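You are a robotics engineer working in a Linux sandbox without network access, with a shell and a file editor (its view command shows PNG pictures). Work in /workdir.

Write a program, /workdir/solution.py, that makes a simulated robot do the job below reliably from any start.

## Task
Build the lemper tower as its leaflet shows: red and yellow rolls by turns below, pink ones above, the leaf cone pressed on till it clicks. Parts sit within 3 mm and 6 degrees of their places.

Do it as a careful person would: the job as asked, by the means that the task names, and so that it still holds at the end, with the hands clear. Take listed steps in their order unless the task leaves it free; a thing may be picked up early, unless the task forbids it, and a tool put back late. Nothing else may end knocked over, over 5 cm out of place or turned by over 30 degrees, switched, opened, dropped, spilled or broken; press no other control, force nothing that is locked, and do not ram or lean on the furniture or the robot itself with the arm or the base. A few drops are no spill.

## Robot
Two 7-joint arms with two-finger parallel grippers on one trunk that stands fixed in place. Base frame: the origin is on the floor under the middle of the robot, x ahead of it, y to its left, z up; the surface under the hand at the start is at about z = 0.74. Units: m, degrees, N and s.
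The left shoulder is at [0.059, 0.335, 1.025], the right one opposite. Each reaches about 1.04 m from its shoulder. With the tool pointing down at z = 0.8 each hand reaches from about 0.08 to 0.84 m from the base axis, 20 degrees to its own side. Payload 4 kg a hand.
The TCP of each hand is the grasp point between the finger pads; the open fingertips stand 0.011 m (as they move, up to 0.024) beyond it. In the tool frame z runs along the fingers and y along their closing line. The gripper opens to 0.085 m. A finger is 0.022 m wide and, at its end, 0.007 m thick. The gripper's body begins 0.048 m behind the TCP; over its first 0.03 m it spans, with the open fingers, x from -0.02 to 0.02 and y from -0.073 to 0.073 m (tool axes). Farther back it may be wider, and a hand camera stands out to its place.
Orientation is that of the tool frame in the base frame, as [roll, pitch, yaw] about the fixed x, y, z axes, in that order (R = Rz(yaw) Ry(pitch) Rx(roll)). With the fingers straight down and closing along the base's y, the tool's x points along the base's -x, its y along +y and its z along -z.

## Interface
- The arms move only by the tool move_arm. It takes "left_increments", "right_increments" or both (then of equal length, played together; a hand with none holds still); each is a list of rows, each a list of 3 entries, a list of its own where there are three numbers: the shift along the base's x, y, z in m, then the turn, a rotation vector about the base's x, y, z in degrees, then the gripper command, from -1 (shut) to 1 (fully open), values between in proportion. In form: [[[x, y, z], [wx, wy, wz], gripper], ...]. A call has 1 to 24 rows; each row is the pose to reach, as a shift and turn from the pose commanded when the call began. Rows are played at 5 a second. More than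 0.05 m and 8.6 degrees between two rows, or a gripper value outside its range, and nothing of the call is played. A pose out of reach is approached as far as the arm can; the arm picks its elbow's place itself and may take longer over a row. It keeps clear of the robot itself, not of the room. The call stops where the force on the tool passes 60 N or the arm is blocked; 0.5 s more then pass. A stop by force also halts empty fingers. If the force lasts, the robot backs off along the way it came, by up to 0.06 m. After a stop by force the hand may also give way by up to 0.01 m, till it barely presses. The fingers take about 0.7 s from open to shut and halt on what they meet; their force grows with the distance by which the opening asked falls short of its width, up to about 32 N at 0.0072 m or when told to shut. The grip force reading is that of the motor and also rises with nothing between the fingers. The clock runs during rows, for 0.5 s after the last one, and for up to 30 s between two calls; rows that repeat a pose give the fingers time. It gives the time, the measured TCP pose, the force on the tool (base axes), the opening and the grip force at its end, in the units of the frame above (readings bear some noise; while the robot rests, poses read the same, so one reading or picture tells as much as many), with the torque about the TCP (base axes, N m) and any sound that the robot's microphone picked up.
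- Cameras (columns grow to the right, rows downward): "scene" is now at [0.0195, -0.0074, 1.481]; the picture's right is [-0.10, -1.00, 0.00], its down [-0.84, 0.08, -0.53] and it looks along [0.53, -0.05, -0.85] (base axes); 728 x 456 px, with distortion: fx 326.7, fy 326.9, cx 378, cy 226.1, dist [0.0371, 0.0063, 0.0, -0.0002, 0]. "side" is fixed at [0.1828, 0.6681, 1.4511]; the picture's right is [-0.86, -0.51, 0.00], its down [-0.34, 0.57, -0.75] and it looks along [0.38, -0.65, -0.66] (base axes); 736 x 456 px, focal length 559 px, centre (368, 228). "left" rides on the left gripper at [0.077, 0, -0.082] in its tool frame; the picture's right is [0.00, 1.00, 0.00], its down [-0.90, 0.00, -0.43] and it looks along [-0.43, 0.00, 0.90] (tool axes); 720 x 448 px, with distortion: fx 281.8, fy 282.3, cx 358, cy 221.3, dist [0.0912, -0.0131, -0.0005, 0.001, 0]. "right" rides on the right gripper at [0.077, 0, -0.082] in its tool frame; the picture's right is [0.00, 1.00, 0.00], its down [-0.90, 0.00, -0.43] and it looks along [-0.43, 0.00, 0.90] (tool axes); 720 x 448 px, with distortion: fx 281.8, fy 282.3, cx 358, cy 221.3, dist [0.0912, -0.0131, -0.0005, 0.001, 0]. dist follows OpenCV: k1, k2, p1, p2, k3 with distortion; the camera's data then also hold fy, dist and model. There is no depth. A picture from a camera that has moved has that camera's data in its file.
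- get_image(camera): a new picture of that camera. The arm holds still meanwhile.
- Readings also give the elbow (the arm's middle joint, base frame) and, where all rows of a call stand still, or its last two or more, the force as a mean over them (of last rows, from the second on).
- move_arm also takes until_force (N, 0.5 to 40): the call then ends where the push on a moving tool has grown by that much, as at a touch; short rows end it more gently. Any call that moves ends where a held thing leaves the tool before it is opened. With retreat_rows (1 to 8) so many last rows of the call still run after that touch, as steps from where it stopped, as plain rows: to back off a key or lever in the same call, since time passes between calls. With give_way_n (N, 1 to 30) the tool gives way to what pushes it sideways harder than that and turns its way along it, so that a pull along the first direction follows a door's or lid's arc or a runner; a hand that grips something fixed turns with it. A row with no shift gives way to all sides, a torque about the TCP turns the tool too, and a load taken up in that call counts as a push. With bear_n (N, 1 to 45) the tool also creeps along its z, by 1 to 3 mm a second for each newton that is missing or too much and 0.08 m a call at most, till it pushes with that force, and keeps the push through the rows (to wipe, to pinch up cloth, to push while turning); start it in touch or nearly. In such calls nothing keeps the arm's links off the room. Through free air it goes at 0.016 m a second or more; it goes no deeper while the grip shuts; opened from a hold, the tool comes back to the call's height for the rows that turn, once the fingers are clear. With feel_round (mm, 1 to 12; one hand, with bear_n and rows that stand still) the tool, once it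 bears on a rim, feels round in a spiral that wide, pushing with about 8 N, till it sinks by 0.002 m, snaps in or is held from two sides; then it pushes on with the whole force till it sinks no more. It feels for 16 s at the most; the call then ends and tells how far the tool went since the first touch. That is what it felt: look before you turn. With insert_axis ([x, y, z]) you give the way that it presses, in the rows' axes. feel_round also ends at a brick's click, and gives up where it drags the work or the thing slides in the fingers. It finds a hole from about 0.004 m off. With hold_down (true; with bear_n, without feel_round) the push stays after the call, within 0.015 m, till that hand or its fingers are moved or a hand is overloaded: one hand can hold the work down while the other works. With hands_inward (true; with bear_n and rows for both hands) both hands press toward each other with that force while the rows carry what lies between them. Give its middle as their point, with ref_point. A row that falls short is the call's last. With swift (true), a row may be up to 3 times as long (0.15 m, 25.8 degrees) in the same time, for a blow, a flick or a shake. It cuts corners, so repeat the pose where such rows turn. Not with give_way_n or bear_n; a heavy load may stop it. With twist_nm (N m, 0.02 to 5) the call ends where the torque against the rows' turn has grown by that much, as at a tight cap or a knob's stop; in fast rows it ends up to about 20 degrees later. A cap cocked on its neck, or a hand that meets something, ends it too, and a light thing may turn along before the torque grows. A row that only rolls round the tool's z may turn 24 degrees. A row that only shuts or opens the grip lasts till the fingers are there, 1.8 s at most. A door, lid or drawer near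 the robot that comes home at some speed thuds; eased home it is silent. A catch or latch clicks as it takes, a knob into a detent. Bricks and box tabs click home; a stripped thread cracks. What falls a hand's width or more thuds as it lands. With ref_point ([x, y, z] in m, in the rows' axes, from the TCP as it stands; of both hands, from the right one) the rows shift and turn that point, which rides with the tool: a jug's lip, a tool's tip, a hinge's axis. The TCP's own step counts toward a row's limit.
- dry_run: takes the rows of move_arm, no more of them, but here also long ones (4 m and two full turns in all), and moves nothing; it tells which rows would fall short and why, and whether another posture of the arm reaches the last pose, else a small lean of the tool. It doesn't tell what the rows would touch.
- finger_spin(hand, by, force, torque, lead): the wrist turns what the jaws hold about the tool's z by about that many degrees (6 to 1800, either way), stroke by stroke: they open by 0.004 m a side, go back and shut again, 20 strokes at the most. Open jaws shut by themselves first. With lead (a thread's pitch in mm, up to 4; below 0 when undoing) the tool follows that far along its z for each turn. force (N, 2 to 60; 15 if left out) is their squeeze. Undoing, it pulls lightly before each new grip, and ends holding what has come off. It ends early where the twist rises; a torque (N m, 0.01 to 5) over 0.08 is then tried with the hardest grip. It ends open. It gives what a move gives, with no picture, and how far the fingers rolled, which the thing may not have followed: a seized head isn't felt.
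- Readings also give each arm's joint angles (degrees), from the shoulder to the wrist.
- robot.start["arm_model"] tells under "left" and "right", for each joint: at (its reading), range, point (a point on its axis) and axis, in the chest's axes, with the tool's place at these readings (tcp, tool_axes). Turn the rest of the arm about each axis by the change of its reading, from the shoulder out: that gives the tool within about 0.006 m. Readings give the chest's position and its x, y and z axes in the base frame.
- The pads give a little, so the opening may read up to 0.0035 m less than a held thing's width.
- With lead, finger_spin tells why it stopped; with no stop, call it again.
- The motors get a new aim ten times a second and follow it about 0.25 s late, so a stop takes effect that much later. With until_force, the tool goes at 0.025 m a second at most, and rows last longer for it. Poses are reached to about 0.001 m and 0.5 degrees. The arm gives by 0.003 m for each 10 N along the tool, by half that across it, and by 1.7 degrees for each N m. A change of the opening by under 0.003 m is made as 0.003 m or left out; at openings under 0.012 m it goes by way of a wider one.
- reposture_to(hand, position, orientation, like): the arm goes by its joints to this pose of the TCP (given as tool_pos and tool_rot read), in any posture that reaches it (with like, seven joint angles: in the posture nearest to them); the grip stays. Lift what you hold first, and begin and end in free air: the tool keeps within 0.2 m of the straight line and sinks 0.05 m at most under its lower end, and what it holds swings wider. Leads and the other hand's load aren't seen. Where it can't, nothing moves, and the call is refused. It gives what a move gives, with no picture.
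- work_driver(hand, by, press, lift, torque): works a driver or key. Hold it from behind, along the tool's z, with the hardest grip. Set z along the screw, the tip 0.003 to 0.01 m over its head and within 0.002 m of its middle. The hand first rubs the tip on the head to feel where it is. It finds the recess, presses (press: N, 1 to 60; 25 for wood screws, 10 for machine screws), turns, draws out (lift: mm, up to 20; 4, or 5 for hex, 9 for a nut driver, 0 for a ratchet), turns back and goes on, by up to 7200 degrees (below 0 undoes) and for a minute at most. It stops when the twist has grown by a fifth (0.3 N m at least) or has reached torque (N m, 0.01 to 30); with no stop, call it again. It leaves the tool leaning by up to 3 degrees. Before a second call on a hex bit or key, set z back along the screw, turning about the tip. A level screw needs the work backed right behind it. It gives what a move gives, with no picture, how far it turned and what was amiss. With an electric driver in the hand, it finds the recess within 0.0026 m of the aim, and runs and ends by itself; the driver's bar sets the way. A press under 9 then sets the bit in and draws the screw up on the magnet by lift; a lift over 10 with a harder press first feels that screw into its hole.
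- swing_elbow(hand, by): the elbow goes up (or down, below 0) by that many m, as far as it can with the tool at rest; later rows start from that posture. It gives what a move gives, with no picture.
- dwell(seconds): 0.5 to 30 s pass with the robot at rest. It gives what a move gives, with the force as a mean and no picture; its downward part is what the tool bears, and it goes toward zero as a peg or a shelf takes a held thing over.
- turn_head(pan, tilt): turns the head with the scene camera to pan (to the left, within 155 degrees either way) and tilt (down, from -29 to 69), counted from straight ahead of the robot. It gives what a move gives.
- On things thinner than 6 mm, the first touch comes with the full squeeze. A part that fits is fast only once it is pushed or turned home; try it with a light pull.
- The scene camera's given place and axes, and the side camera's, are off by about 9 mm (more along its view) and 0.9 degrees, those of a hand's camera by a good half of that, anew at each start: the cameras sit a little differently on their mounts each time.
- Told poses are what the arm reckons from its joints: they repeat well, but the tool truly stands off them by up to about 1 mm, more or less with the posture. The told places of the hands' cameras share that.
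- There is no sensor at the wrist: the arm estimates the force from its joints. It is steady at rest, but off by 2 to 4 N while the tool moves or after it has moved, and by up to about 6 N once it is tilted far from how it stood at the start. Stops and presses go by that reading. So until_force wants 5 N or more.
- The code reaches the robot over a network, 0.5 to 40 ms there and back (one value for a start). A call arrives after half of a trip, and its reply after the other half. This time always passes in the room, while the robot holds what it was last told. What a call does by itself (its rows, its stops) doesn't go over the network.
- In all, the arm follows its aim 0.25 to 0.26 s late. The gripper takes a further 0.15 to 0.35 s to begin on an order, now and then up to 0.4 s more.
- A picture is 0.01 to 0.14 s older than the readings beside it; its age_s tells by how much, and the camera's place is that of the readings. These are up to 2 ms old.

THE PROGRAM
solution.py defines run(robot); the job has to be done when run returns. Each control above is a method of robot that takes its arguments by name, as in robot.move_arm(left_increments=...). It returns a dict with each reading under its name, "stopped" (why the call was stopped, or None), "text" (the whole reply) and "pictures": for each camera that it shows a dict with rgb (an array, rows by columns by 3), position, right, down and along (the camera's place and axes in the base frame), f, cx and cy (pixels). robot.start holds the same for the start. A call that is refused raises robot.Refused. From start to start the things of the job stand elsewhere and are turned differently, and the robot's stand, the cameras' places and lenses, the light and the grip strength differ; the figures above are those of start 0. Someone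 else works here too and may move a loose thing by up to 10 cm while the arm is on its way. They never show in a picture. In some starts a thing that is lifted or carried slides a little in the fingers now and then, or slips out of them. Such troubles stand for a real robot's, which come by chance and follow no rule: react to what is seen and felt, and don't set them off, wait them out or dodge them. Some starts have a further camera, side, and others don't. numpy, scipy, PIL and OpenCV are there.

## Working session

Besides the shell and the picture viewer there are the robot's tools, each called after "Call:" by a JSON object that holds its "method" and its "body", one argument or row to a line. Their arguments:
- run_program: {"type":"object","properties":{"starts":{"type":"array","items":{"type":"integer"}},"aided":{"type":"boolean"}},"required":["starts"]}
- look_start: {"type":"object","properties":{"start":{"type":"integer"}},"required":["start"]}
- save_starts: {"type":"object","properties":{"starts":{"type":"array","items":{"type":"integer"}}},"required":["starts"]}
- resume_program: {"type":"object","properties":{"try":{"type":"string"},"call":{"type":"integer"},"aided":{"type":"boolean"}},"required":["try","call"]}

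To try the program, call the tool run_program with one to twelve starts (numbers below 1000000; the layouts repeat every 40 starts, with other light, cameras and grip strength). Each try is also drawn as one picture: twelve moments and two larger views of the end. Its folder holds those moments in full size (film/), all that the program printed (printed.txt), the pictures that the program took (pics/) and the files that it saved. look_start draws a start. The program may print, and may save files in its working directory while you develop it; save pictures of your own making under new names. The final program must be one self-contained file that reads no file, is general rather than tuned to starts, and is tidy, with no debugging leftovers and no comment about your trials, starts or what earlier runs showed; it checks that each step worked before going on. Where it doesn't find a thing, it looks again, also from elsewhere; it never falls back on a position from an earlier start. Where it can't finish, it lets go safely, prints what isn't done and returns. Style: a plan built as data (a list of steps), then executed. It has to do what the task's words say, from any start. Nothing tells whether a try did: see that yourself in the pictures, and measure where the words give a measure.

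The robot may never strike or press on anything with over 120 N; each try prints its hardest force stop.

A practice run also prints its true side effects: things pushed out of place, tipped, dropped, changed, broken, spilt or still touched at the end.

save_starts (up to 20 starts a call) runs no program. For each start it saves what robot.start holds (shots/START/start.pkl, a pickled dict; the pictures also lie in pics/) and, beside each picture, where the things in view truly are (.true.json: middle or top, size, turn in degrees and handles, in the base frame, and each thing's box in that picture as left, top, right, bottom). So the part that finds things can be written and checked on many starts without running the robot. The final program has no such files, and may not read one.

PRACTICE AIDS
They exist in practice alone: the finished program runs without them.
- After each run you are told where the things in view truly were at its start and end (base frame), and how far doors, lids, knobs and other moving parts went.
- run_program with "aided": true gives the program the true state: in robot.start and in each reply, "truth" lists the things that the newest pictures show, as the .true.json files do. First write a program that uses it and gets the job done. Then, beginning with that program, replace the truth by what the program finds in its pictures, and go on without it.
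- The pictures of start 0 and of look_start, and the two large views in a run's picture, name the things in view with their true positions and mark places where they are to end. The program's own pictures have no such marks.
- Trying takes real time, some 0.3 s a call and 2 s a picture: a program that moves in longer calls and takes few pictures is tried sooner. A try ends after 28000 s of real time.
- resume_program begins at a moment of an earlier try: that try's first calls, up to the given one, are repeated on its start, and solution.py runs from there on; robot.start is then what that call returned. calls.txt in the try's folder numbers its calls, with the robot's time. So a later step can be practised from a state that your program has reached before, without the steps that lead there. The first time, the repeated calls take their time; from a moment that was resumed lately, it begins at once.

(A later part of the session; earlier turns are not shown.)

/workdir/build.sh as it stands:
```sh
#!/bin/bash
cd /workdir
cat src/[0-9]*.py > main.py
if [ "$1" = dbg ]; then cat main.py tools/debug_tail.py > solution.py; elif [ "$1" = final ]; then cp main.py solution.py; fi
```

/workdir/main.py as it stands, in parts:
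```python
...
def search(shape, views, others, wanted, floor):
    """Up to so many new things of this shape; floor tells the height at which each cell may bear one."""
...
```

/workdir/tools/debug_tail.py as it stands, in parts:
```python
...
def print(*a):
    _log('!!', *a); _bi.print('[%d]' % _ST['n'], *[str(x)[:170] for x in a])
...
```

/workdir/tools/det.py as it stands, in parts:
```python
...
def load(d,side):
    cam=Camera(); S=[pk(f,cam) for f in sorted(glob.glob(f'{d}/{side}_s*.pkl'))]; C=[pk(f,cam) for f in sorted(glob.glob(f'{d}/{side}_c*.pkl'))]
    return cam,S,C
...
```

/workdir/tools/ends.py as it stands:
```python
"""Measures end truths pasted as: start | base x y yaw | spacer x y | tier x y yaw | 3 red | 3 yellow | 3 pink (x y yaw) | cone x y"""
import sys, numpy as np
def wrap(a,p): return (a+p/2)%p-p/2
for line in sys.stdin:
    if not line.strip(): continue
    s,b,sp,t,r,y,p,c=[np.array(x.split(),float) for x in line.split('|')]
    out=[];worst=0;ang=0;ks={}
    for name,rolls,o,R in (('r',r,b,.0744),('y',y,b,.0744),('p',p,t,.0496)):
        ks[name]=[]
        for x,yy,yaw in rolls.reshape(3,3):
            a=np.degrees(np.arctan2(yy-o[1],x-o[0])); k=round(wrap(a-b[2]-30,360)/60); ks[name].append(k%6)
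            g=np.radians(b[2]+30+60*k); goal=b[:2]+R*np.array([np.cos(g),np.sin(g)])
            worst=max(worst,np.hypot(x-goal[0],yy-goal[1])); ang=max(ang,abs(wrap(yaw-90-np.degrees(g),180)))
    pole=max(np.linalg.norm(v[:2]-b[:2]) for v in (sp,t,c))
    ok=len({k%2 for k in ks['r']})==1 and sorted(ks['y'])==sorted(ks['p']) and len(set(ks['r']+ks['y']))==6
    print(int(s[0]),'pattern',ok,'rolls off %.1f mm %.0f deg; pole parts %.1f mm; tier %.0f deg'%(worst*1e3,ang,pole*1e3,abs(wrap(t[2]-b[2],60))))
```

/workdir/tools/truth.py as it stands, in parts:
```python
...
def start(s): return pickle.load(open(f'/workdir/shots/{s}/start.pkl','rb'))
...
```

View /workdir/view/pockets.png

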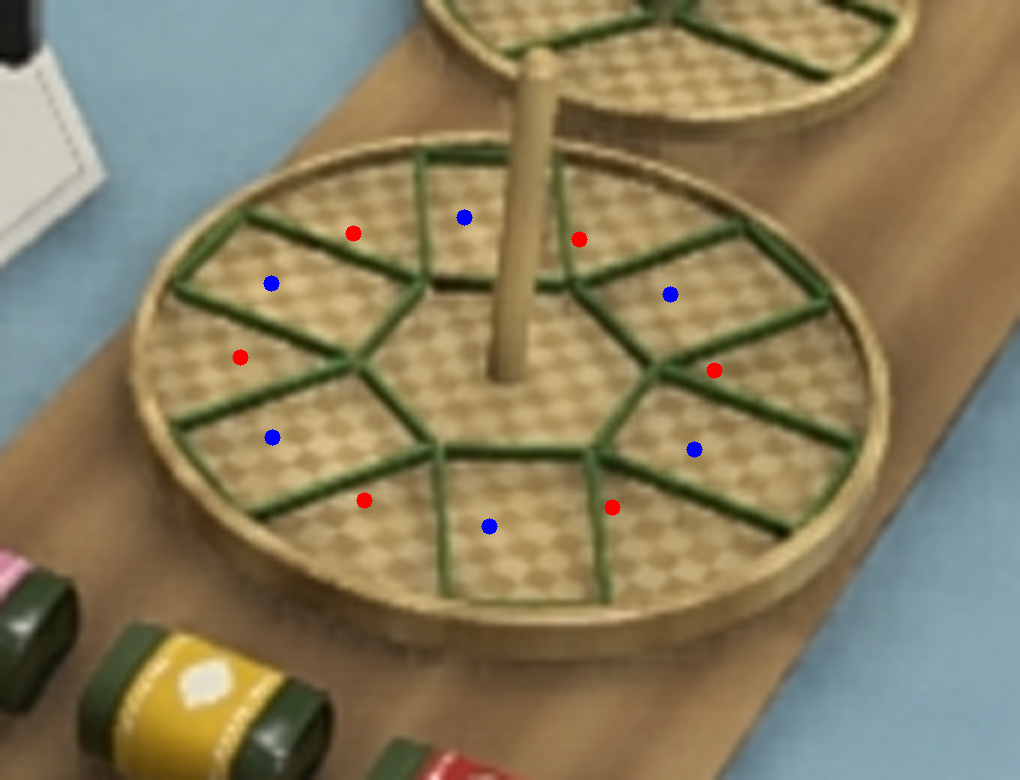

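```bash
cd /workdir && cp solution.py final_v1.py && ./build.sh dbg && cat tools/lg.sh && sed -n 1,84p tools/debug_tail.py
```

```text
#!/bin/bash
# lg.sh run from to : log lines whose call number lies in the range
awk -v a=$2 -v b=$3 '{n=substr($1,2)+0} n>=a && n<=b' /workdir/runs/$1/log.txt | grep -v identify | sed -e 's/stopped in row/row/; s/the force on the tool changed by as muc/FORCE/; s/   fit/ fit/; s/  */ /g' | cut -c1-${4:-190}


import pickle as _pk, time as _time, traceback as _tb, builtins as _bi, re as _re
_LOG, _REC, _ST = [], [], {'n': 0, 'pic': 0, 't': 0}
def _log(*a):
    _LOG.append('[%d p%d] ' % (_ST['n'], _ST['pic']) + ' '.join(str(x) for x in a))
def print(*a):
    _log('!!', *a); _bi.print('[%d]' % _ST['n'], *[str(x)[:170] for x in a])
def _p(p): return '(%.4f %.4f %.4f t%.1f h%.1f)' % (*p[:3, 3], tilt(p), heading(p[:3, 0]))
def _d(a, b): return 'd%s r%s' % (((b[:3, 3] - a[:3, 3]) * 1000).round(1), rotvec(a, b).round(1))
_TRUE = {}
def _truth(things):
    things = things['things'] if isinstance(things, dict) else things
    for t in things:
        c = np.array(t['centre']); old = _TRUE.setdefault(t['name'], [])
        if 'roll' not in t['name'] and old: old[:] = old[-1:]
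        if not any(np.abs(c - o[0]).max() < 0.0015 and (abs(wrap(t['yaw'] - o[1])) < 1.5 or t['name'] in ('leaf cone', 'bamboo spacer')) and abs(t['tilt'] - o[2]) < 3 for o in old):
            old.append((c, t['yaw'], t['tilt'])); _log('TRUE', t['name'], t['centre'], 'yaw', t['yaw'], 'tilt', t['tilt'])
class _Rob:
    def __init__(self, r): self._r, self.start, self.Refused = r, r.start, r.Refused
    def __getattr__(self, name):
        def call(**kw):
            rep = getattr(self._r, name)(**kw); _ST['n'] += 1
            lite = dict(rep); lite['pictures'] = {k: {a: b for a, b in v.items() if a != 'rgb'} for k, v in rep.get('pictures', {}).items()}
            _REC.append((name, kw, lite))
            if name == 'get_image': _ST['pic'] += 1
            if rep.get('truth'): _truth(rep['truth'])
            if name == 'reposture_to': _log('reposture', kw['hand'])
            opts = {k: v for k, v in kw.items() if 'increments' not in k}
            if name == 'move_arm':
                side = 'left' if 'left_increments' in kw else 'right'; _ST['t'] = rep['t']
                extra = [l for l in rep['text'].split('\n') if not _re.match(r'(t:|left|right|chest|head)', l)]
                if opts or rep['stopped'] or extra:
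                    _log(' move', opts, rep[side + '_tool_pos'], 'F', rep[side + '_force'], 'op', rep[side + '_opening'], rep[side + '_grip_force'], (rep['stopped'] or '')[:70], ' '.join(e for e in extra if not e.startswith('stopped'))[:250])
            return rep
        return call
def _wrap(cls, name, show):
    f = getattr(cls, name) if cls else globals()[name]
    def g(*a, **k):
        pre = show(a, k, None, True); r = f(*a, **k); s = show(a, k, (r, pre), False)
        if s: _log(name, s)
        return r
    setattr(cls, name, g) if cls else globals().__setitem__(name, g)
_DEPTH = [0]
_search0, _fit0 = search, fit
def search(shape, views, others, wanted, floor):
    _DEPTH[0] += 1; r = _search0(shape, views, others, wanted, floor); _DEPTH[0] -= 1
    _log('search', shape.name, len(views), 'views ->', [_p(t.pose) for t in r]); return r
_FITS, _MOUNTS = [], {}
_look0 = Arm.look
def _look(self):
    v = _look0(self); v.index = _ST['pic'] - 1; _MOUNTS[self.side] = self.camera; _VIEWS.append((self.side, v.tool, v.opening)); return v
_VIEWS = []
Arm.look = _look
def _th(t): return (t.shape.name, getattr(t.shape, 'half', None), t.pose.copy())
def fit(things, views, give, frame=np.eye(4), others=(), *a, **k):
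    r = _fit0(things, views, give, frame, others, *a, **k)
    if not _DEPTH[0]:
        _FITS.append(dict(things=[_th(t) for t in things], views=[v.index for v in views], give=give, frame=frame, others=[_th(t) for t in others if t not in things], reaches=k.get('reaches'), result=r))
        _log('  fit#%d' % (len(_FITS) - 1), things[0].shape.name, len(things), 'v%d' % len(views), _d(things[0].pose, r[0]), 'share %.2f' % r[1], 'mount %s' % (k['camera'].mount[:3, 3] * 1000).round(1) if k.get('camera') else '')
    return r
_wrap(None, 'identify', lambda a, k, r, pre: None if pre else '%s %s %.2f' % (a[0].name, _p(r[0][0]), r[0][1]))
_inh0 = in_hand
def in_hand(shape, inside, view):
    s = shape.pressed(inside[1, :3], view.opening)
    fit([Thing(s, view.tool @ inside)], [view], (0.005, 0.001, 0.004, 0.7, 8, 1.5), view.tool, reaches=(10, 7, 5, 3, 2, 1.5))
    _DEPTH[0] += 1; r = _inh0(shape, inside, view); _DEPTH[0] -= 1
    if r is None: _log('in_hand NONE')
    elif distance(r, inside) > 0.003 or swing(r, inside) > 4:
        p = fit([Thing(s, view.tool @ r)], [view], (0.005, 0.001, 0.004, 0.7, 8, 1.5), view.tool, reaches=(2, 1.5))
        _log('in_hand SLID', shape.name, _d(inside, r), 'share %.2f' % p[1])
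    return r
_rec0 = recognise
def recognise(shape, guess, views, others, give=LOOSE):
    if _DEPTH[0]: return _rec0(shape, guess, views, others, give)
    first = refine(shape, guess, views, others, give); _DEPTH[0] += 1
    r = _rec0(shape, guess, views, others, give); _DEPTH[0] -= 1
    _log('recognise', shape.name, _p(r[0]), 'merit %.2f' % r[1], 'FLIPPED' if swing(r[0], first[0]) > 45 and shape.soft else '', 'band %.2f' % band_match(shape, r[0], views, others) if shape.soft else ''); return r
_wrap(Workplace, 'forget', lambda a, k, r, pre: None if pre else a[1].shape.name + _p(a[1].pose))
_wrap(Arm, 'set_grip', lambda a, k, r, pre: None if pre else 'op %.4f squeeze %.1f' % (a[0].opening, a[0].squeeze))
_wrap(Builder, 'inspect', lambda a, k, r, pre: None if pre else 'done')
_wrap(Builder, 'check', lambda a, k, r, pre: None if pre or not a[2] else 'OK %s %s misfit %.2f' % (a[1].shape.name, _d(a[0].goal(a[2]), a[1].pose)[:-1].split(' r')[0], misfit(a[1].shape, a[1].pose, a[0].goal(a[2]))))
def _mv(m):
    f = lambda t: '(%.3f %.3f %.3f lean %.0f cam %.0f)' % (*t[:3, 3], 180 - tilt(t), heading(t[:3, 0]))
```

Call:
{"method": "run_program", "body": {
  "starts": [131,126,148],
  "aided": true
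}}

```text
start 131: the program ran to its end; ended at 740 s after 401 calls; force stops 0; side effects: none; picture: runs/046_start131/film.png
truly, at the start (base frame, m): tower base middle [0.462, -0.013, 0.816], turned -88.0 degrees; bamboo spacer middle [0.591, -0.387, 0.778], turned 148.0 degrees; upper tier middle [0.408, -0.327, 0.773], turned -176.0 degrees; red party roll middle [0.368, 0.188, 0.766], turned -115.0 degrees; yellow party roll middle [0.343, 0.293, 0.766], turned -13.0 degrees; red party roll middle [0.447, 0.341, 0.766], turned -86.0 degrees; yellow party roll middle [0.564, 0.412, 0.766], turned -8.0 degrees; red party roll middle [0.534, 0.26, 0.766], turned -92.0 degrees; yellow party roll middle [0.454, 0.171, 0.766], turned -86.0 degrees; pink party roll middle [0.38, 0.413, 0.766], turned -71.0 degrees; pink party roll middle [0.451, 0.256, 0.766], turned -92.0 degrees; pink party roll middle [0.56, 0.189, 0.766], turned 76.0 degrees; leaf cone middle [0.537, -0.391, 0.786], turned 92.0 degrees; tower parts board middle [0.462, -0.013, 0.744], turned -88.0 degrees
truly, at the end (base frame, m): tower base middle [0.468, -0.076, 0.816], turned -88.0 degrees; bamboo spacer middle [0.468, -0.076, 0.79], turned -178.0 degrees; upper tier middle [0.468, -0.077, 0.843], turned -89.0 degrees; red party roll middle [0.503, -0.011, 0.778], turned -28.0 degrees; yellow party roll middle [0.433, -0.143, 0.778], turned 151.0 degrees; red party roll middle [0.393, -0.079, 0.778], turned 91.0 degrees; yellow party roll middle [0.543, -0.074, 0.778], turned 91.0 degrees; red party roll middle [0.507, -0.138, 0.778], turned -149.0 degrees; yellow party roll middle [0.428, -0.012, 0.778], turned 32.0 degrees; pink party roll middle [0.518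, -0.076, 0.843], turned -89.0 degrees; pink party roll middle [0.442, -0.033, 0.843], turned 31.0 degrees; pink party roll middle [0.446, -0.12, 0.843], turned 151.0 degrees; leaf cone middle [0.468, -0.076, 0.905], turned -26.0 degrees; drip pan middle [0.619, -0.685, 0.75], turned -90.0 degrees
[196] Trouble: the yellow roll has slid in the fingers.
[400] The tower is built.
pics 102 real 681s

start 126: the program ran to its end; ended at 719 s after 392 calls; force stops 0; side effects: none; picture: runs/046_start126/film.png
truly, at the start (base frame, m): tower base middle [0.561, 0.107, 0.816], turned -89.0 degrees; bamboo spacer middle [0.619, -0.268, 0.778], turned 88.0 degrees; upper tier middle [0.439, -0.254, 0.772], turned 97.0 degrees; red party roll middle [0.475, 0.29, 0.766], turned -86.0 degrees; yellow party roll middle [0.447, 0.355, 0.766], turned 125.0 degrees; red party roll middle [0.531, 0.458, 0.766], turned -61.0 degrees; yellow party roll middle [0.652, 0.506, 0.766], turned 71.0 degrees; red party roll middle [0.639, 0.379, 0.766], turned -93.0 degrees; yellow party roll middle [0.558, 0.292, 0.766], turned -87.0 degrees; pink party roll middle [0.438, 0.466, 0.766], turned -59.0 degrees; pink party roll middle [0.556, 0.377, 0.766], turned -93.0 degrees; pink party roll middle [0.641, 0.294, 0.766], turned -87.0 degrees; leaf cone middle [0.629, -0.366, 0.753], turned -103.0 degrees; tower parts board middle [0.561, 0.107, 0.744], turned -89.0 degrees
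truly, at the end (base frame, m): tower base middle [0.561, 0.107, 0.816], turned -89.0 degrees; bamboo spacer middle [0.561, 0.107, 0.79], turned -152.0 degrees; upper tier middle [0.561, 0.107, 0.843], turned -89.0 degrees; red party roll middle [0.597, 0.172, 0.778], turned -29.0 degrees; yellow party roll middle [0.522, 0.172, 0.778], turned -149.0 degrees; red party roll middle [0.6, 0.044, 0.778], turned -148.0 degrees; yellow party roll middle [0.636, 0.109, 0.778], turned 91.0 degrees; red party roll middle [0.487, 0.105, 0.778], turned 91.0 degrees; yellow party roll middle [0.526, 0.042, 0.778], turned 151.0 degrees; pink party roll middle [0.536, 0.149, 0.843], turned -149.0 degrees; pink party roll middle [0.537, 0.063, 0.843], turned 150.0 degrees; pink party roll middle [0.612, 0.108, 0.843], turned -90.0 degrees; leaf cone middle [0.561, 0.107, 0.905], turned 105.0 degrees
[95] Trouble: the red roll has slipped out of the fingers.
[391] The tower is built.
pics 97 real 679s

start 148: the program ran to its end; ended at 701 s after 391 calls; force stops 0; side effects: none; picture: runs/046_start148/film.png
truly, at the start (base frame, m): tower base middle [0.561, -0.063, 0.816], turned -1.0 degrees; bamboo spacer middle [0.505, -0.422, 0.778], turned -34.0 degrees; upper tier middle [0.597, -0.289, 0.773], turned -92.0 degrees; red party roll middle [0.525, 0.138, 0.766], turned -89.0 degrees; yellow party roll middle [0.528, 0.223, 0.766], turned -96.0 degrees; red party roll middle [0.613, 0.306, 0.766], turned -90.0 degrees; yellow party roll middle [0.724, 0.33, 0.766], turned 121.0 degrees; red party roll middle [0.694, 0.219, 0.766], turned -96.0 degrees; yellow party roll middle [0.608, 0.136, 0.766], turned -90.0 degrees; pink party roll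 middle [0.597, 0.369, 0.766], turned 98.0 degrees; pink party roll middle [0.611, 0.221, 0.766], turned -96.0 degrees; pink party roll middle [0.691, 0.134, 0.766], turned -90.0 degrees; leaf cone middle [0.638, -0.49, 0.759], turned -173.0 degrees; tower parts board middle [0.603, -0.049, 0.744], turned -92.0 degrees
truly, at the end (base frame, m): tower base middle [0.561, -0.063, 0.816], turned -1.0 degrees; bamboo spacer middle [0.561, -0.062, 0.79], turned 53.0 degrees; upper tier middle [0.562, -0.062, 0.843], turned 178.0 degrees; red party roll middle [0.563, 0.011, 0.778], turned -2.0 degrees; yellow party roll middle [0.627, -0.027, 0.778], turned -61.0 degrees; red party roll middle [0.496, -0.098, 0.778], turned 118.0 degrees; yellow party roll middle [0.56, -0.137, 0.778], turned -1.0 degrees; red party roll middle [0.624, -0.101, 0.778], turned -122.0 degrees; yellow party roll middle [0.496, -0.024, 0.778], turned 59.0 degrees; pink party roll middle [0.56, -0.112, 0.843], turned -1.0 degrees; pink party roll middle [0.52, -0.036, 0.843], turned -122.0 degrees; pink party roll middle [0.606, -0.038, 0.843], turned -61.0 degrees; leaf cone middle [0.561, -0.063, 0.905], turned 133.0 degrees
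[181] Trouble: the left arm was stopped: stopped in row 9 (left hand): the held thing left the tool; the commanded pose is now the measured one.
[390] The tower is built.
pics 97 real 654s
```

```bash
cd /workdir && sed -n '385,440p' runs/045_start131/calls.txt | tr '\n' ';'; echo; for r in 046_start131 046_start126 046_start148; do echo == $r; grep -E "bear_n" runs/$r/log.txt | cut -c1-330; done
```

```text
385 699.8 s move_arm;386 703.9 s move_arm;387 704.0 s get_image;388 705.5 s move_arm;389 707.8 s move_arm;390 708.9 s move_arm;391 710.8 s move_arm;392 711.9 s move_arm;393 713.0 s move_arm;394 714.2 s move_arm;395 715.3 s move_arm;396 717.0 s move_arm;397 717.1 s get_image;398 720.5 s move_arm;399 723.8 s move_arm;400 723.8 s get_image;401 726.4 s move_arm;402 726.4 s get_image;403 728.8 s move_arm;404 731.0 s move_arm;405 732.5 s move_arm;406 733.7 s move_arm;407 735.4 s move_arm;408 735.4 s get_image;409 739.7 s move_arm;410 739.7 s get_image;411 742.9 s move_arm;412 746.0 s move_arm;413 746.1 s get_image;414 749.0 s move_arm;415 752.0 s move_arm;416 752.0 s get_image;417 756.2 s move_arm;418 759.0 s move_arm;419 759.0 s get_image;420 760.4 s move_arm;421 762.7 s move_arm;422 764.4 s move_arm;423 765.6 s move_arm;424 767.3 s move_arm;425 767.3 s get_image;426 772.1 s move_arm;427 772.2 s get_image;428 773.6 s move_arm;429 773.7 s get_image;430 775.4 s move_arm;431 777.4 s move_arm;432 779.2 s move_arm;433 780.9 s move_arm;434 782.6 s move_arm;435 785.0 s move_arm;436 786.1 s move_arm;437 787.3 s move_arm;438 789.0 s move_arm;439 794.1 s move_arm;440 794.2 s get_image;
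== 046_start131
[383 p98]  move {'bear_n': 10, 'insert_axis': [0, 0, -1]} [0.4621, -0.0661, 0.8975] F [-6.3, -1.0, 9.5] op 0.0408 27.1  
[384 p98]  move {'bear_n': 14, 'insert_axis': [0, 0, -1]} [0.4622, -0.066, 0.897] F [-7.5, 0.0, 13.8] op 0.0408 26.7  
[385 p98]  move {'bear_n': 18, 'insert_axis': [0, 0, -1]} [0.4623, -0.066, 0.8968] F [-8.1, -0.3, 17.6] op 0.0408 27.8  
[386 p98]  move {'bear_n': 22, 'insert_axis': [0, 0, -1]} [0.4618, -0.0662, 0.8927] F [-6.3, 0.9, 19.9] op 0.0408 27.6  heard: snap
== 046_start126
[377 p93]  move {'bear_n': 10, 'insert_axis': [0, 0, -1]} [0.5536, 0.0925, 0.8851] F [-3.7, 0.6, 10.5] op 0.0396 26.9  heard: snap
== 046_start148
[373 p93]  move {'bear_n': 10, 'insert_axis': [0, 0, -1]} [0.5527, -0.057, 0.8851] F [1.1, 2.1, 10.0] op 0.0396 27.1  
[374 p93]  move {'bear_n': 14, 'insert_axis': [0, 0, -1]} [0.5528, -0.057, 0.885] F [0.3, 2.2, 13.7] op 0.0396 28.2  
[375 p93]  move {'bear_n': 18, 'insert_axis': [0, 0, -1]} [0.5527, -0.0572, 0.8846] F [-0.5, 2.2, 17.8] op 0.0396 27.8  
[376 p93]  move {'bear_n': 22, 'insert_axis': [0, 0, -1]} [0.5524, -0.0571, 0.8834] F [-0.5, 1.8, 20.7] op 0.0396 27.8  heard: snap
```

```bash
cd /workdir && for r in runs/04[236]_start*; do echo "$r: $(grep -E "bear_n" $r/log.txt | grep -v feel_round | sed -E "s/.*'bear_n': ([0-9]+).*\} \[[^]]*, ([0-9.]+)\] F.*op [0-9.]+ [0-9.]+ *(.*)/\1N z\2 \3/" | sed -E 's/heard: ?/H:/' | cut -c1-60 | tr '\n' '|' | cut -c1-330)"; done
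```

```text
runs/042_start21: 10N z0.8835 |14N z0.8831 |18N z0.8817 H:snap|
runs/042_start23: 10N z0.8851 |14N z0.8849 |18N z0.8847 |22N z0.8826 H:snap|
runs/042_start24: 10N z0.8848 H:snap|
runs/042_start26: 10N z0.8845 |14N z0.8839 H:snap|
runs/042_start27: 10N z0.8848 |14N z0.8846 |18N z0.8845 |22N z0.8836 H:snap|
runs/042_start29: 10N z0.8845 |14N z0.8843 |18N z0.8833 H:snap|
runs/042_start30: 10N z0.8806 H:snap|
runs/042_start32: 10N z0.885 H:snap|
runs/043_start33: 10N z0.8887 |14N z0.8876 |18N z0.8831 H:snap|
runs/043_start35: 10N z0.8858 |14N z0.8848 H:snap|
runs/043_start36: 10N z0.8837 |14N z0.8832 H:snap|
runs/043_start39: 10N z0.886 |14N z0.8858 |18N z0.8844 H:snap|
runs/043_start57: 10N z0.8888 |14N z0.8888 |18N z0.8876 H:snap|
runs/043_start58: 10N z0.8855 |14N z0.8852 |18N z0.8844 H:snap|
runs/043_start59: 10N z0.8843 H:snap|
runs/043_start60: 10N z0.8847 |14N z0.8834 H:snap|
runs/046_start126: 10N z0.8851 H:snap|
runs/046_start131: 10N z0.8975 |14N z0.897 |18N z0.8968 |22N z0.8927 H:snap|
runs/046_start148: 10N z0.8851 |14N z0.885 |18N z0.8846 |22N z0.8834 H:snap|
```

```bash
cd /workdir && cat > solution.py <<'E'
def run(robot):
    print({k: v for k, v in robot.start.items() if k in ('t', 'heard', 'stopped') or k.startswith('left_') and 'joint' not in k})
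    T = robot.get_image(camera='left')['truth']
    T = T['things'] if isinstance(T, dict) else T
    print([(t['centre'], t['tilt']) for t in T if 'cone' in t['name']])
E
for n in 461 464 467 474; do ls runs/045_start131/pics | grep -E "^$n" ; done; ls runs/045_start131/pics | grep json | tail -22 | tr '\n' ' '
```

```text
461_left.json
461_left.png
464_left.json
464_left.png
474_left.json
474_left.png
452_left.json 454_left.json 458_left.json 461_left.json 464_left.json 470_left.json 472_left.json 474_left.json 486_left.json 489_left.json 492_left.json 495_left.json 497_left.json 500_left.json 504_left.json 507_left.json 513_left.json 515_left.json 517_left.json 529_left.json 532_left.json 535_left.json 
```

Call:
{"method": "resume_program", "body": {
  "try": "045_start131",
  "call": 435,
  "aided": true
}}

```text
start 131: the program ran to its end; ended at 785 s after 1 calls; force stops 0; side effects: none; picture: runs/047_start131/film.png
truly, at the start (base frame, m): tower base middle [0.462, -0.013, 0.816], turned -88.0 degrees; bamboo spacer middle [0.591, -0.387, 0.778], turned 148.0 degrees; upper tier middle [0.408, -0.327, 0.773], turned -176.0 degrees; red party roll middle [0.368, 0.188, 0.766], turned -115.0 degrees; yellow party roll middle [0.343, 0.293, 0.766], turned -13.0 degrees; red party roll middle [0.447, 0.341, 0.766], turned -86.0 degrees; yellow party roll middle [0.564, 0.412, 0.766], turned -8.0 degrees; red party roll middle [0.534, 0.26, 0.766], turned -92.0 degrees; yellow party roll middle [0.454, 0.171, 0.766], turned -86.0 degrees; pink party roll middle [0.38, 0.413, 0.766], turned -71.0 degrees; pink party roll middle [0.451, 0.256, 0.766], turned -92.0 degrees; pink party roll middle [0.56, 0.189, 0.766], turned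 76.0 degrees; leaf cone middle [0.537, -0.391, 0.786], turned 92.0 degrees; tower parts board middle [0.462, -0.013, 0.744], turned -88.0 degrees
truly, at the end (base frame, m): tower base middle [0.474, 0.015, 0.816], turned -88.0 degrees; bamboo spacer middle [0.475, 0.015, 0.79], turned 3.0 degrees; upper tier middle [0.474, 0.015, 0.843], turned 33.0 degrees; red party roll middle [0.509, 0.081, 0.778], turned -28.0 degrees; yellow party roll middle [0.44, -0.051, 0.778], turned 152.0 degrees; red party roll middle [0.514, -0.047, 0.778], turned -148.0 degrees; yellow party roll middle [0.55, 0.018, 0.778], turned 92.0 degrees; red party roll middle [0.4, 0.011, 0.778], turned 92.0 degrees; yellow party roll middle [0.434, 0.079, 0.778], turned 33.0 degrees; pink party roll middle [0.451, -0.03, 0.843], turned 152.0 degrees; pink party roll middle [0.524, 0.017, 0.843], turned -88.0 degrees; pink party roll middle [0.446, 0.058, 0.843], turned -147.0 degrees; leaf cone middle [0.474, 0.015, 0.906], turned 117.0 degrees; tower parts board middle [0.462, -0.013, 0.744], turned -88.0 degrees; tower leaflet middle [0.801, 0.113, 0.873], turned -100.0 degrees; drip pan middle [0.619, -0.685, 0.75], turned -90.0 degrees
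{'stopped': None, 't': 785.0, 'left_tool_pos': [0.4651, 0.0151, 0.8943], 'left_tool_rot': [179.5, -35.6, 3.2], 'left_force': [-1.2, -0.5, 2.6], 'left_mean force': [-1.17, -0.65, 2.72], 'left_torque': [0.07, -0.03, -0.03], 'left_opening': 0.0547, 'left_grip_force': 0.1, 'left_elbow': [0.1488, 0.147, 1.3929]}
[([0.474, 0.015, 0.906], 0)]
```

```bash
cd /workdir && ./build.sh final && cmp solution.py final_v1.py && echo restored; tools/lg.sh 046_start126 80 99 200 | grep -v "fit#"; echo ======; tools/lg.sh 046_start148 165 186 200 | grep -v "fit#"; echo ======; tools/lg.sh 046_start131 184 200 200 | grep -v "fit#"
```

```text
restored
[80 p26] move {} [0.6376, 0.3779, 0.782] F [-0.2, -0.2, -0.1] op 0.0356 0.1 row 3 (left hand): the held thing left the tool; the comman 
[84 p26] set_grip op 0.0360 squeeze 0.6
[85 p26] TRUE red party roll [0.639, 0.378, 0.795] yaw -93.0 tilt 0
[86 p27] in_hand SLID red roll d[-0.2 0.7 4.1] r[0. 0.2 0.3] share 0.49
[87 p27] TRUE red party roll [0.563, 0.242, 0.852] yaw 179.0 tilt 1
[88 p27] TRUE red party roll [0.486, 0.106, 0.828] yaw 91.0 tilt 0
[89 p28] in_hand SLID red roll d[ 1.4 -0.1 7.9] r[-0. -0.3 0. ] share 0.61
[90 p28] TRUE red party roll [0.488, 0.105, 0.834] yaw 91.0 tilt 1
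[92 p29] TRUE red party roll [0.489, 0.102, 0.782] yaw 88.0 tilt 7
[95 p29] set_grip op 0.0356 squeeze 0.1
[95 p29] !! Trouble: the red roll has slipped out of the fingers.
[98 p29] set_grip op 0.0356 squeeze 0.1
======
[167 p46] recognise yellow roll (0.7240 0.3282 0.7658 t1.5 h120.4) merit 0.70 band 1.00
[169 p46] move {'until_force': 5} [0.7239, 0.3284, 0.7813] F [0.2, 1.8, 0.8] op 0.0521 0.1 
[170 p46] set_grip op 0.0521 squeeze 0.2
[175 p46] set_grip op 0.0356 squeeze 1.6
[176 p46] TRUE yellow party roll [0.725, 0.329, 0.797] yaw 121.0 tilt 0
[178 p47] TRUE yellow party roll [0.704, 0.263, 0.766] yaw 104.0 tilt 0
[178 p47] move {} [0.6823, 0.2109, 0.8821] F [0.4, 2.3, -0.2] op 0.0347 0.1 row 9 (left hand): the held thing left the tool; the comman 
[181 p47] set_grip op 0.0347 squeeze 0.1
[181 p47] !! Trouble: the left arm was stopped: row 9 (left hand): the held thing left the tool; the commanded pose is now the measured one.
[184 p47] set_grip op 0.0347 squeeze 0.1
======
[186 p51] recognise yellow roll (0.3421 0.2928 0.7650 t0.5 h168.0) merit 0.76 band 1.00
[188 p51] move {'until_force': 5} [0.3422, 0.2929, 0.7806] F [-3.3, -1.8, -2.3] op 0.0524 0.1 
[189 p51] set_grip op 0.0524 squeeze 0.0
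[194 p51] set_grip op 0.0360 squeeze 0.9
[195 p51] TRUE yellow party roll [0.343, 0.293, 0.79] yaw -12.0 tilt 1
[196 p52] in_hand SLID yellow roll d[ 0.3 -0.5 8.8] r[ 0. -0.1 0.1] share 0.73
[196 p52] !! Trouble: the yellow roll has slid in the fingers.
[197 p52] TRUE yellow party roll [0.343, 0.293, 0.786] yaw -12.0 tilt 1
[197 p52] move {'until_force': 5} [0.342, 0.2931, 0.809] F [-1.3, -1.2, -1.5] op 0.036 1.4 row 3 (right hand): FORCE 
[198 p52] move {'until_force': 5} [0.3421, 0.2926, 0.79] F [-1.1, 0.9, 0.3] op 0.036 1.8 
[200 p52] set_grip op 0.0517 squeeze 0.0
```

```bash
cd /workdir && python3 - <<'E'
import re,glob,numpy as np
rows=[]
for d in sorted(glob.glob('runs/04[236]_start*')):
    cur=None;per=[]
    for l in open(d+'/log.txt'):
        m=re.search(r'choose == (\w+ ?\w*) (left|right)',l)
        if m:
            cur=dict(run=d[5:],name=m.group(1),sq=None,slid=0,out=0); rows.append(cur); per.append(cur); continue
        if cur is None: continue
        m=re.search(r'set_grip op ([\d.]+) squeeze ([\d.-]+)',l)
        if m and cur['sq'] is None and float(m.group(2))>0.45 and float(m.group(1))<0.045: cur['sq']=float(m.group(2))
        if 'in_hand SLID' in l: cur['slid']=1
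        if 'Trouble' in l and re.search('slipped|left the tool|has slid',l): cur['out']=1
    p=[c for c in per if 'roll' in c['name'] and c['sq']]
    print(d[5:],len(p),'grips, median squeeze %.1f'%np.median([c['sq'] for c in p]),'slid',sum(c['slid'] for c in p),'out',[(c['name'][:3],c['sq']) for c in per if c['out']])
R=[r for r in rows if 'roll' in r['name'] and r['sq']]
for lo,hi in((0,.85),(.85,1.25),(1.25,1.65),(1.65,9)):
    s=[r for r in R if lo<=r['sq']<hi]; print(lo,hi,len(s),'slid',sum(r['slid'] for r in s),'out',sum(r['out'] for r in s))
s=[r for r in rows if 'roll' not in r['name'] and r['sq']]; print('rigid',len(s),'slid',sum(r['slid'] for r in s),'out',sum(r['out'] for r in s))
E
```

```text
042_start21 9 grips, median squeeze 1.2 slid 8 out []
042_start23 9 grips, median squeeze 1.3 slid 1 out []
042_start24 9 grips, median squeeze 1.6 slid 1 out []
042_start26 10 grips, median squeeze 1.4 slid 6 out []
042_start27 12 grips, median squeeze 1.1 slid 4 out [('red', 1.2), ('yel', 1.0), ('yel', 1.1)]
042_start29 9 grips, median squeeze 1.4 slid 9 out []
042_start30 9 grips, median squeeze 1.2 slid 6 out []
042_start32 9 grips, median squeeze 1.2 slid 6 out []
043_start33 9 grips, median squeeze 1.4 slid 9 out []
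043_start35 10 grips, median squeeze 1.1 slid 5 out [('red', 0.6), ('con', 28.1)]
043_start36 9 grips, median squeeze 1.2 slid 4 out []
043_start39 9 grips, median squeeze 1.2 slid 3 out []
043_start57 10 grips, median squeeze 1.2 slid 3 out [('pin', 1.4)]
043_start58 9 grips, median squeeze 1.2 slid 7 out []
043_start59 10 grips, median squeeze 1.1 slid 7 out [('red', 1.0)]
043_start60 9 grips, median squeeze 1.1 slid 2 out []
046_start126 10 grips, median squeeze 1.4 slid 8 out [('red', 0.6)]
046_start131 10 grips, median squeeze 0.9 slid 7 out [('yel', 0.9)]
046_start148 10 grips, median squeeze 1.6 slid 4 out [('yel', 1.6)]
0 0.85 13 slid 10 out 2
0.85 1.25 85 slid 46 out 5
1.25 1.65 61 slid 31 out 2
1.65 9 22 slid 13 out 0
rigid 63 slid 11 out 1
```

Call:
{"method": "run_program", "body": {
  "starts": [207,208,212,214,234,238]
}}

```text
start 207: the program ran to its end; ended at 694 s after 380 calls; force stops 0; side effects: none; picture: runs/048_start207/film.png
truly, at the start (base frame, m): tower base middle [0.432, 0.035, 0.816], turned -91.0 degrees; bamboo spacer middle [0.284, -0.362, 0.769], turned 128.0 degrees; upper tier middle [0.428, -0.205, 0.773], turned -91.0 degrees; red party roll middle [0.28, 0.22, 0.759], turned -137.0 degrees; yellow party roll middle [0.354, 0.306, 0.766], turned -95.0 degrees; red party roll middle [0.424, 0.369, 0.766], turned -63.0 degrees; yellow party roll middle [0.55, 0.458, 0.766], turned -158.0 degrees; red party roll middle [0.52, 0.303, 0.766], turned -95.0 degrees; yellow party roll middle [0.41, 0.211, 0.766], turned -6.0 degrees; pink party roll middle [0.331, 0.402, 0.766], turned 54.0 degrees; pink party roll middle [0.437, 0.305, 0.766], turned -95.0 degrees; pink party roll middle [0.511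, 0.203, 0.766], turned 44.0 degrees; leaf cone middle [0.452, -0.355, 0.762], turned 175.0 degrees; tower parts board middle [0.432, 0.035, 0.744], turned -91.0 degrees; tower leaflet middle [0.754, 0.15, 0.873], turned -101.0 degrees
truly, at the end (base frame, m): tower base middle [0.432, 0.035, 0.816], turned -91.0 degrees; bamboo spacer middle [0.432, 0.035, 0.79], turned 37.0 degrees; upper tier middle [0.432, 0.035, 0.843], turned 149.0 degrees; red party roll middle [0.468, -0.03, 0.778], turned -151.0 degrees; yellow party roll middle [0.396, 0.1, 0.778], turned 29.0 degrees; red party roll middle [0.358, 0.036, 0.778], turned -91.0 degrees; yellow party roll middle [0.394, -0.028, 0.778], turned 149.0 degrees; red party roll middle [0.47, 0.098, 0.778], turned -32.0 degrees; yellow party roll middle [0.507, 0.034, 0.778], turned -91.0 degrees; pink party roll middle [0.405, -0.009, 0.843], turned 150.0 degrees; pink party roll middle [0.409, 0.078, 0.843], turned -151.0 degrees; pink party roll middle [0.481, 0.034, 0.843], turned 88.0 degrees; leaf cone middle [0.432, 0.035, 0.905], turned 45.0 degrees; drip pan middle [0.569, -0.635, 0.75], turned -90.0 degrees; sieve disc middle [0.545, -0.485, 0.75], turned -90.0 degrees
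Trouble: the fingers met something on their way to the pink roll.
The tower is built.

start 208: the program ran to its end; ended at 833 s after 449 calls; force stops 0; side effects: none; picture: runs/048_start208/film.png
truly, at the start (base frame, m): tower base middle [0.555, 0.069, 0.816], turned -91.0 degrees; bamboo spacer middle [0.715, -0.11, 0.752], turned 81.0 degrees; upper tier middle [0.552, -0.171, 0.773], turned -91.0 degrees; red party roll middle [0.425, 0.248, 0.764], turned 42.0 degrees; yellow party roll middle [0.465, 0.329, 0.766], turned -4.0 degrees; red party roll middle [0.576, 0.408, 0.766], turned 6.0 degrees; yellow party roll middle [0.613, 0.495, 0.766], turned -50.0 degrees; red party roll middle [0.641, 0.338, 0.766], turned -95.0 degrees; yellow party roll middle [0.557, 0.254, 0.766], turned -89.0 degrees; pink party roll middle [0.488, 0.457, 0.766], turned 7.0 degrees; pink party roll middle [0.558, 0.339, 0.766], turned -95.0 degrees; pink party roll middle [0.64, 0.253, 0.766], turned -89.0 degrees; leaf cone middle [0.61, -0.421, 0.753], turned 30.0 degrees; tower parts board middle [0.555, 0.069, 0.744], turned -91.0 degrees
truly, at the end (base frame, m): tower base middle [0.555, 0.069, 0.816], turned -91.0 degrees; bamboo spacer middle [0.555, 0.068, 0.79], turned 107.0 degrees; upper tier middle [0.554, 0.069, 0.843], turned 30.0 degrees; red party roll middle [0.593, 0.133, 0.778], turned 149.0 degrees; yellow party roll middle [0.517, 0.005, 0.778], turned 149.0 degrees; red party roll middle [0.48, 0.07, 0.778], turned -91.0 degrees; yellow party roll middle [0.518, 0.135, 0.778], turned 29.0 degrees; red party roll middle [0.592, 0.004, 0.778], turned -151.0 degrees; yellow party roll middle [0.629, 0.068, 0.778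], turned -91.0 degrees; pink party roll middle [0.53, 0.112, 0.843], turned 29.0 degrees; pink party roll middle [0.604, 0.069, 0.843], turned -90.0 degrees; pink party roll middle [0.53, 0.025, 0.843], turned 148.0 degrees; leaf cone middle [0.555, 0.069, 0.905], turned 48.0 degrees
Trouble: the left arm was stopped: stopped in row 9 (left hand): the held thing left the tool; the commanded pose is now the measured one.
Trouble: the cone has not clicked.
The tower is built.

start 212: the program ran to its end; ended at 743 s after 415 calls; force stops 0; side effects: none; picture: runs/048_start212/film.png
truly, at the start (base frame, m): tower base middle [0.458, -0.044, 0.816], turned -90.0 degrees; bamboo spacer middle [0.626, -0.196, 0.752], turned -90.0 degrees; upper tier middle [0.397, -0.288, 0.773], turned -164.0 degrees; red party roll middle [0.337, 0.145, 0.766], turned 170.0 degrees; yellow party roll middle [0.359, 0.232, 0.766], turned -90.0 degrees; red party roll middle [0.482, 0.308, 0.766], turned -100.0 degrees; yellow party roll middle [0.569, 0.363, 0.766], turned 122.0 degrees; red party roll middle [0.549, 0.21, 0.766], turned -20.0 degrees; yellow party roll middle [0.436, 0.141, 0.766], turned -146.0 degrees; pink party roll middle [0.376, 0.348, 0.766], turned 120.0 degrees; pink party roll middle [0.459, 0.226, 0.766], turned -94.0 degrees; pink party roll middle [0.542, 0.141, 0.766], turned -88.0 degrees; leaf cone middle [0.452, -0.526, 0.753], turned -10.0 degrees; tower parts board middle [0.458, -0.044, 0.744], turned -90.0 degrees
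truly, at the end (base frame, m): tower base middle [0.458, -0.044, 0.816], turned -90.0 degrees; bamboo spacer middle [0.457, -0.044, 0.79], turned -102.0 degrees; upper tier middle [0.458, -0.044, 0.843], turned -90.0 degrees; red party roll middle [0.495, 0.02, 0.778], turned 150.0 degrees; yellow party roll middle [0.421, -0.108, 0.778], turned 150.0 degrees; red party roll middle [0.495, -0.108, 0.778], turned -151.0 degrees; yellow party roll middle [0.532, -0.044, 0.778], turned 90.0 degrees; red party roll middle [0.384, -0.044, 0.778], turned -90.0 degrees; yellow party roll middle [0.421, 0.021, 0.778], turned 30.0 degrees; pink party roll middle [0.509, -0.044, 0.843], turned 89.0 degrees; pink party roll middle [0.435, -0.002, 0.843], turned -150.0 degrees; pink party roll middle [0.434, -0.087, 0.843], turned 150.0 degrees; leaf cone middle [0.458, -0.044, 0.905], turned 107.0 degrees; sieve disc middle [0.595, -0.585, 0.75], turned -90.0 degrees; drip pan middle [0.619, -0.735, 0.75], turned -90.0 degrees
Trouble: the left arm was stopped: stopped in row 13 (left hand): the held thing left the tool; the commanded pose is now the measured one.
The tower is built.

start 214: the program ran to its end; ended at 640 s after 359 calls; force stops 0; side effects: none; picture: runs/048_start214/film.png
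truly, at the start (base frame, m): tower base middle [0.51, -0.091, 0.816], turned -92.0 degrees; bamboo spacer middle [0.381, -0.422, 0.778], turned -179.0 degrees; upper tier middle [0.503, -0.331, 0.773], turned -92.0 degrees; red party roll middle [0.431, 0.097, 0.766], turned -89.0 degrees; yellow party roll middle [0.446, 0.17, 0.766], turned -15.0 degrees; red party roll middle [0.487, 0.271, 0.766], turned 165.0 degrees; yellow party roll middle [0.554, 0.327, 0.766], turned 163.0 degrees; red party roll middle [0.601, 0.232, 0.766], turned 27.0 degrees; yellow party roll middle [0.514, 0.094, 0.766], turned -90.0 degrees; pink party roll middle [0.403, 0.29, 0.766], turned 147.0 degrees; pink party roll middle [0.517, 0.179, 0.766], turned -96.0 degrees; pink party roll middle [0.597, 0.092, 0.766], turned -90.0 degrees; leaf cone middle [0.6, -0.552, 0.757], turned -55.0 degrees; tower parts board middle [0.51, -0.091, 0.744], turned -92.0 degrees; tower leaflet middle [0.765, 0.126, 0.873], turned -92.0 degrees
truly, at the end (base frame, m): tower base middle [0.51, -0.091, 0.816], turned -92.0 degrees; bamboo spacer middle [0.51, -0.091, 0.79], turned 152.0 degrees; upper tier middle [0.51, -0.09, 0.843], turned 149.0 degrees; red party roll middle [0.549, -0.027, 0.778], turned -32.0 degrees; yellow party roll middle [0.471, -0.154, 0.778], turned 148.0 degrees; red party roll middle [0.436, -0.088, 0.778], turned 88.0 degrees; yellow party roll middle [0.474, -0.024, 0.778], turned -151.0 degrees; red party roll middle [0.545, -0.156, 0.778], turned 28.0 degrees; yellow party roll middle [0.585, -0.092, 0.778], turned -92.0 degrees; pink party roll middle [0.484, -0.133, 0.843], turned -31.0 degrees; pink party roll middle [0.486, -0.047, 0.843], turned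 -151.0 degrees; pink party roll middle [0.56, -0.091, 0.843], turned -92.0 degrees; leaf cone middle [0.51, -0.091, 0.905], turned 104.0 degrees
The tower is built.

start 234: the program ran to its end; ended at 621 s after 342 calls; force stops 0; side effects: none; picture: runs/048_start234/film.png
truly, at the start (base frame, m): tower base middle [0.606, 0.097, 0.816], turned -88.0 degrees; bamboo spacer middle [0.447, -0.072, 0.752], turned -88.0 degrees; upper tier middle [0.614, -0.143, 0.773], turned -88.0 degrees; red party roll middle [0.509, 0.293, 0.766], turned 81.0 degrees; yellow party roll middle [0.514, 0.364, 0.766], turned -92.0 degrees; red party roll middle [0.611, 0.444, 0.766], turned 128.0 degrees; yellow party roll middle [0.642, 0.523, 0.766], turned 110.0 degrees; red party roll middle [0.68, 0.37, 0.766], turned -92.0 degrees; yellow party roll middle [0.599, 0.282, 0.766], turned -86.0 degrees; pink party roll middle [0.522, 0.437, 0.766], turned -20.0 degrees; pink party roll middle [0.597, 0.367, 0.766], turned -92.0 degrees; pink party roll middle [0.69, 0.305, 0.766], turned 69.0 degrees; leaf cone middle [0.706, -0.308, 0.762], turned 147.0 degrees; tower parts board middle [0.606, 0.097, 0.744], turned -88.0 degrees
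truly, at the end (base frame, m): tower base middle [0.606, 0.097, 0.816], turned -88.0 degrees; bamboo spacer middle [0.605, 0.096, 0.79], turned -7.0 degrees; upper tier middle [0.606, 0.097, 0.843], turned -88.0 degrees; red party roll middle [0.642, 0.163, 0.778], turned 152.0 degrees; yellow party roll middle [0.571, 0.031, 0.778], turned 152.0 degrees; red party roll middle [0.531, 0.094, 0.778], turned -88.0 degrees; yellow party roll middle [0.567, 0.161, 0.778], turned -148.0 degrees; red party roll middle [0.645, 0.034, 0.778], turned -148.0 degrees; yellow party roll middle [0.681, 0.099, 0.778], turned -88.0 degrees; pink party roll middle [0.58, 0.138, 0.843], turned -148.0 degrees; pink party roll middle [0.656, 0.097, 0.843], turned -88.0 degrees; pink party roll middle [0.582, 0.051, 0.843], turned -28.0 degrees; leaf cone middle [0.606, 0.097, 0.905], turned -164.0 degrees
The tower is built.

start 238: the program ran to its end; ended at 714 s after 373 calls; force stops 0; side effects: none; picture: runs/048_start238/film.png
truly, at the start (base frame, m): tower base middle [0.517, 0.069, 0.816], turned -98.0 degrees; bamboo spacer middle [0.465, -0.331, 0.778], turned 146.0 degrees; upper tier middle [0.536, -0.175, 0.773], turned -92.0 degrees; red party roll middle [0.448, 0.25, 0.766], turned -161.0 degrees; yellow party roll middle [0.443, 0.342, 0.766], turned 62.0 degrees; red party roll middle [0.566, 0.484, 0.766], turned -9.0 degrees; yellow party roll middle [0.637, 0.417, 0.766], turned -89.0 degrees; red party roll middle [0.655, 0.328, 0.766], turned 169.0 degrees; yellow party roll middle [0.549, 0.25, 0.766], turned -90.0 degrees; pink party roll middle [0.443, 0.482, 0.766], turned 67.0 degrees; pink party roll middle [0.551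, 0.335, 0.766], turned -96.0 degrees; pink party roll middle [0.632, 0.247, 0.766], turned -90.0 degrees; leaf cone middle [0.598, -0.363, 0.765], turned -92.0 degrees; tower parts board middle [0.543, 0.065, 0.744], turned -92.0 degrees
truly, at the end (base frame, m): tower base middle [0.517, 0.069, 0.816], turned -98.0 degrees; bamboo spacer middle [0.517, 0.068, 0.79], turned 83.0 degrees; upper tier middle [0.516, 0.069, 0.843], turned -98.0 degrees; red party roll middle [0.563, 0.127, 0.778], turned -38.0 degrees; yellow party roll middle [0.489, 0.139, 0.778], turned -158.0 degrees; red party roll middle [0.545, 0.0, 0.778], turned -158.0 degrees; yellow party roll middle [0.591, 0.058, 0.778], turned -99.0 degrees; red party roll middle [0.443, 0.079, 0.778], turned -98.0 degrees; yellow party roll middle [0.471, 0.011, 0.778], turned 142.0 degrees; pink party roll middle [0.485, 0.03, 0.843], turned -38.0 degrees; pink party roll middle [0.497, 0.114, 0.843], turned -158.0 degrees; pink party roll middle [0.566, 0.062, 0.843], turned -97.0 degrees; leaf cone middle [0.517, 0.069, 0.905], turned -83.0 degrees
The tower is built.
```

```bash
cd /workdir; cat >> view/ends.txt <<'E'
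207|.432 .035 -91|.432 .035|.432 .035 149|.468 -.03 -151 .358 .036 -91 .47 .098 -32|.396 .1 29 .394 -.028 149 .507 .034 -91|.405 -.009 150 .409 .078 -151 .481 .034 88|.432 .035
208|.555 .069 -91|.555 .068|.554 .069 30|.593 .133 149 .48 .07 -91 .592 .004 -151|.517 .005 149 .518 .135 29 .629 .068 -91|.53 .112 29 .604 .069 -90 .53 .025 148|.555 .069
212|.458 -.044 -90|.457 -.044|.458 -.044 -90|.495 .02 150 .495 -.108 -151 .384 -.044 -90|.421 -.108 150 .532 -.044 90 .421 .021 30|.509 -.044 89 .435 -.002 -150 .434 -.087 150|.458 -.044
214|.51 -.091 -92|.51 -.091|.51 -.09 149|.549 -.027 -32 .436 -.088 88 .545 -.156 28|.471 -.154 148 .474 -.024 -151 .585 -.092 -92|.484 -.133 -31 .486 -.047 -151 .56 -.091 -92|.51 -.091
234|.606 .097 -88|.605 .096|.606 .097 -88|.642 .163 152 .531 .094 -88 .645 .034 -148|.571 .031 152 .567 .161 -148 .681 .099 -88|.58 .138 -148 .656 .097 -88 .582 .051 -28|.606 .097
238|.517 .069 -98|.517 .068|.516 .069 -98|.563 .127 -38 .545 0 -158 .443 .079 -98|.489 .139 -158 .591 .058 -99 .471 .011 142|.485 .03 -38 .497 .114 -158 .566 .062 -97|.517 .069
E
python3 tools/ends.py < view/ends.txt | tail -6
python3 - <<'E'
import json,glob,cv2,numpy as np
tiles=[]
for line in open('view/ends.txt'):
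    s,b=line.split('|')[:2]; b=np.array(b.split(),float)
    d=glob.glob(f'runs/04[458]_start{s}')[0]
    for z in (.779,.850):
        c=np.r_[b[:2],z]; cand=[]
        for f in sorted(glob.glob(d+'/pics/*.json')):
            j=json.load(open(f))
            if 'along' not in j: continue
            p=np.array(j['position']); a=np.array(j['along'])
            if np.linalg.norm(p+.27*a-c)<.015: cand.append((f,j))
        if not cand: tiles.append(np.zeros((250,250,3),np.uint8)); print('no view',s,z); continue
        f,j=min(cand[-3:],key=lambda x:x[1]['along'][2])
        im=cv2.imread(f[:-5]+'.png'); cx,cy=int(j['cx']),int(j['cy']); h=int(j['f']*.125/.27)
        t=cv2.resize(im[cy-h:cy+h,cx-h:cx+h],(250,250),interpolation=cv2.INTER_AREA)
        cv2.putText(t,s,(3,16),0,.55,(255,255,255),2); tiles.append(t)
cv2.imwrite('view/ends.png',np.vstack([np.hstack(tiles[i:i+6]) for i in range(0,36,6)]))
E
```

```text
207 pattern True rolls off 2.1 mm 1 deg; pole parts 0.0 mm; tier 0 deg
208 pattern True rolls off 1.6 mm 1 deg; pole parts 1.0 mm; tier 1 deg
212 pattern True rolls off 2.0 mm 1 deg; pole parts 1.0 mm; tier 0 deg
214 pattern True rolls off 1.8 mm 1 deg; pole parts 1.0 mm; tier 1 deg
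234 pattern True rolls off 2.3 mm 0 deg; pole parts 1.4 mm; tier 0 deg
238 pattern True rolls off 1.7 mm 1 deg; pole parts 1.0 mm; tier 0 deg
```

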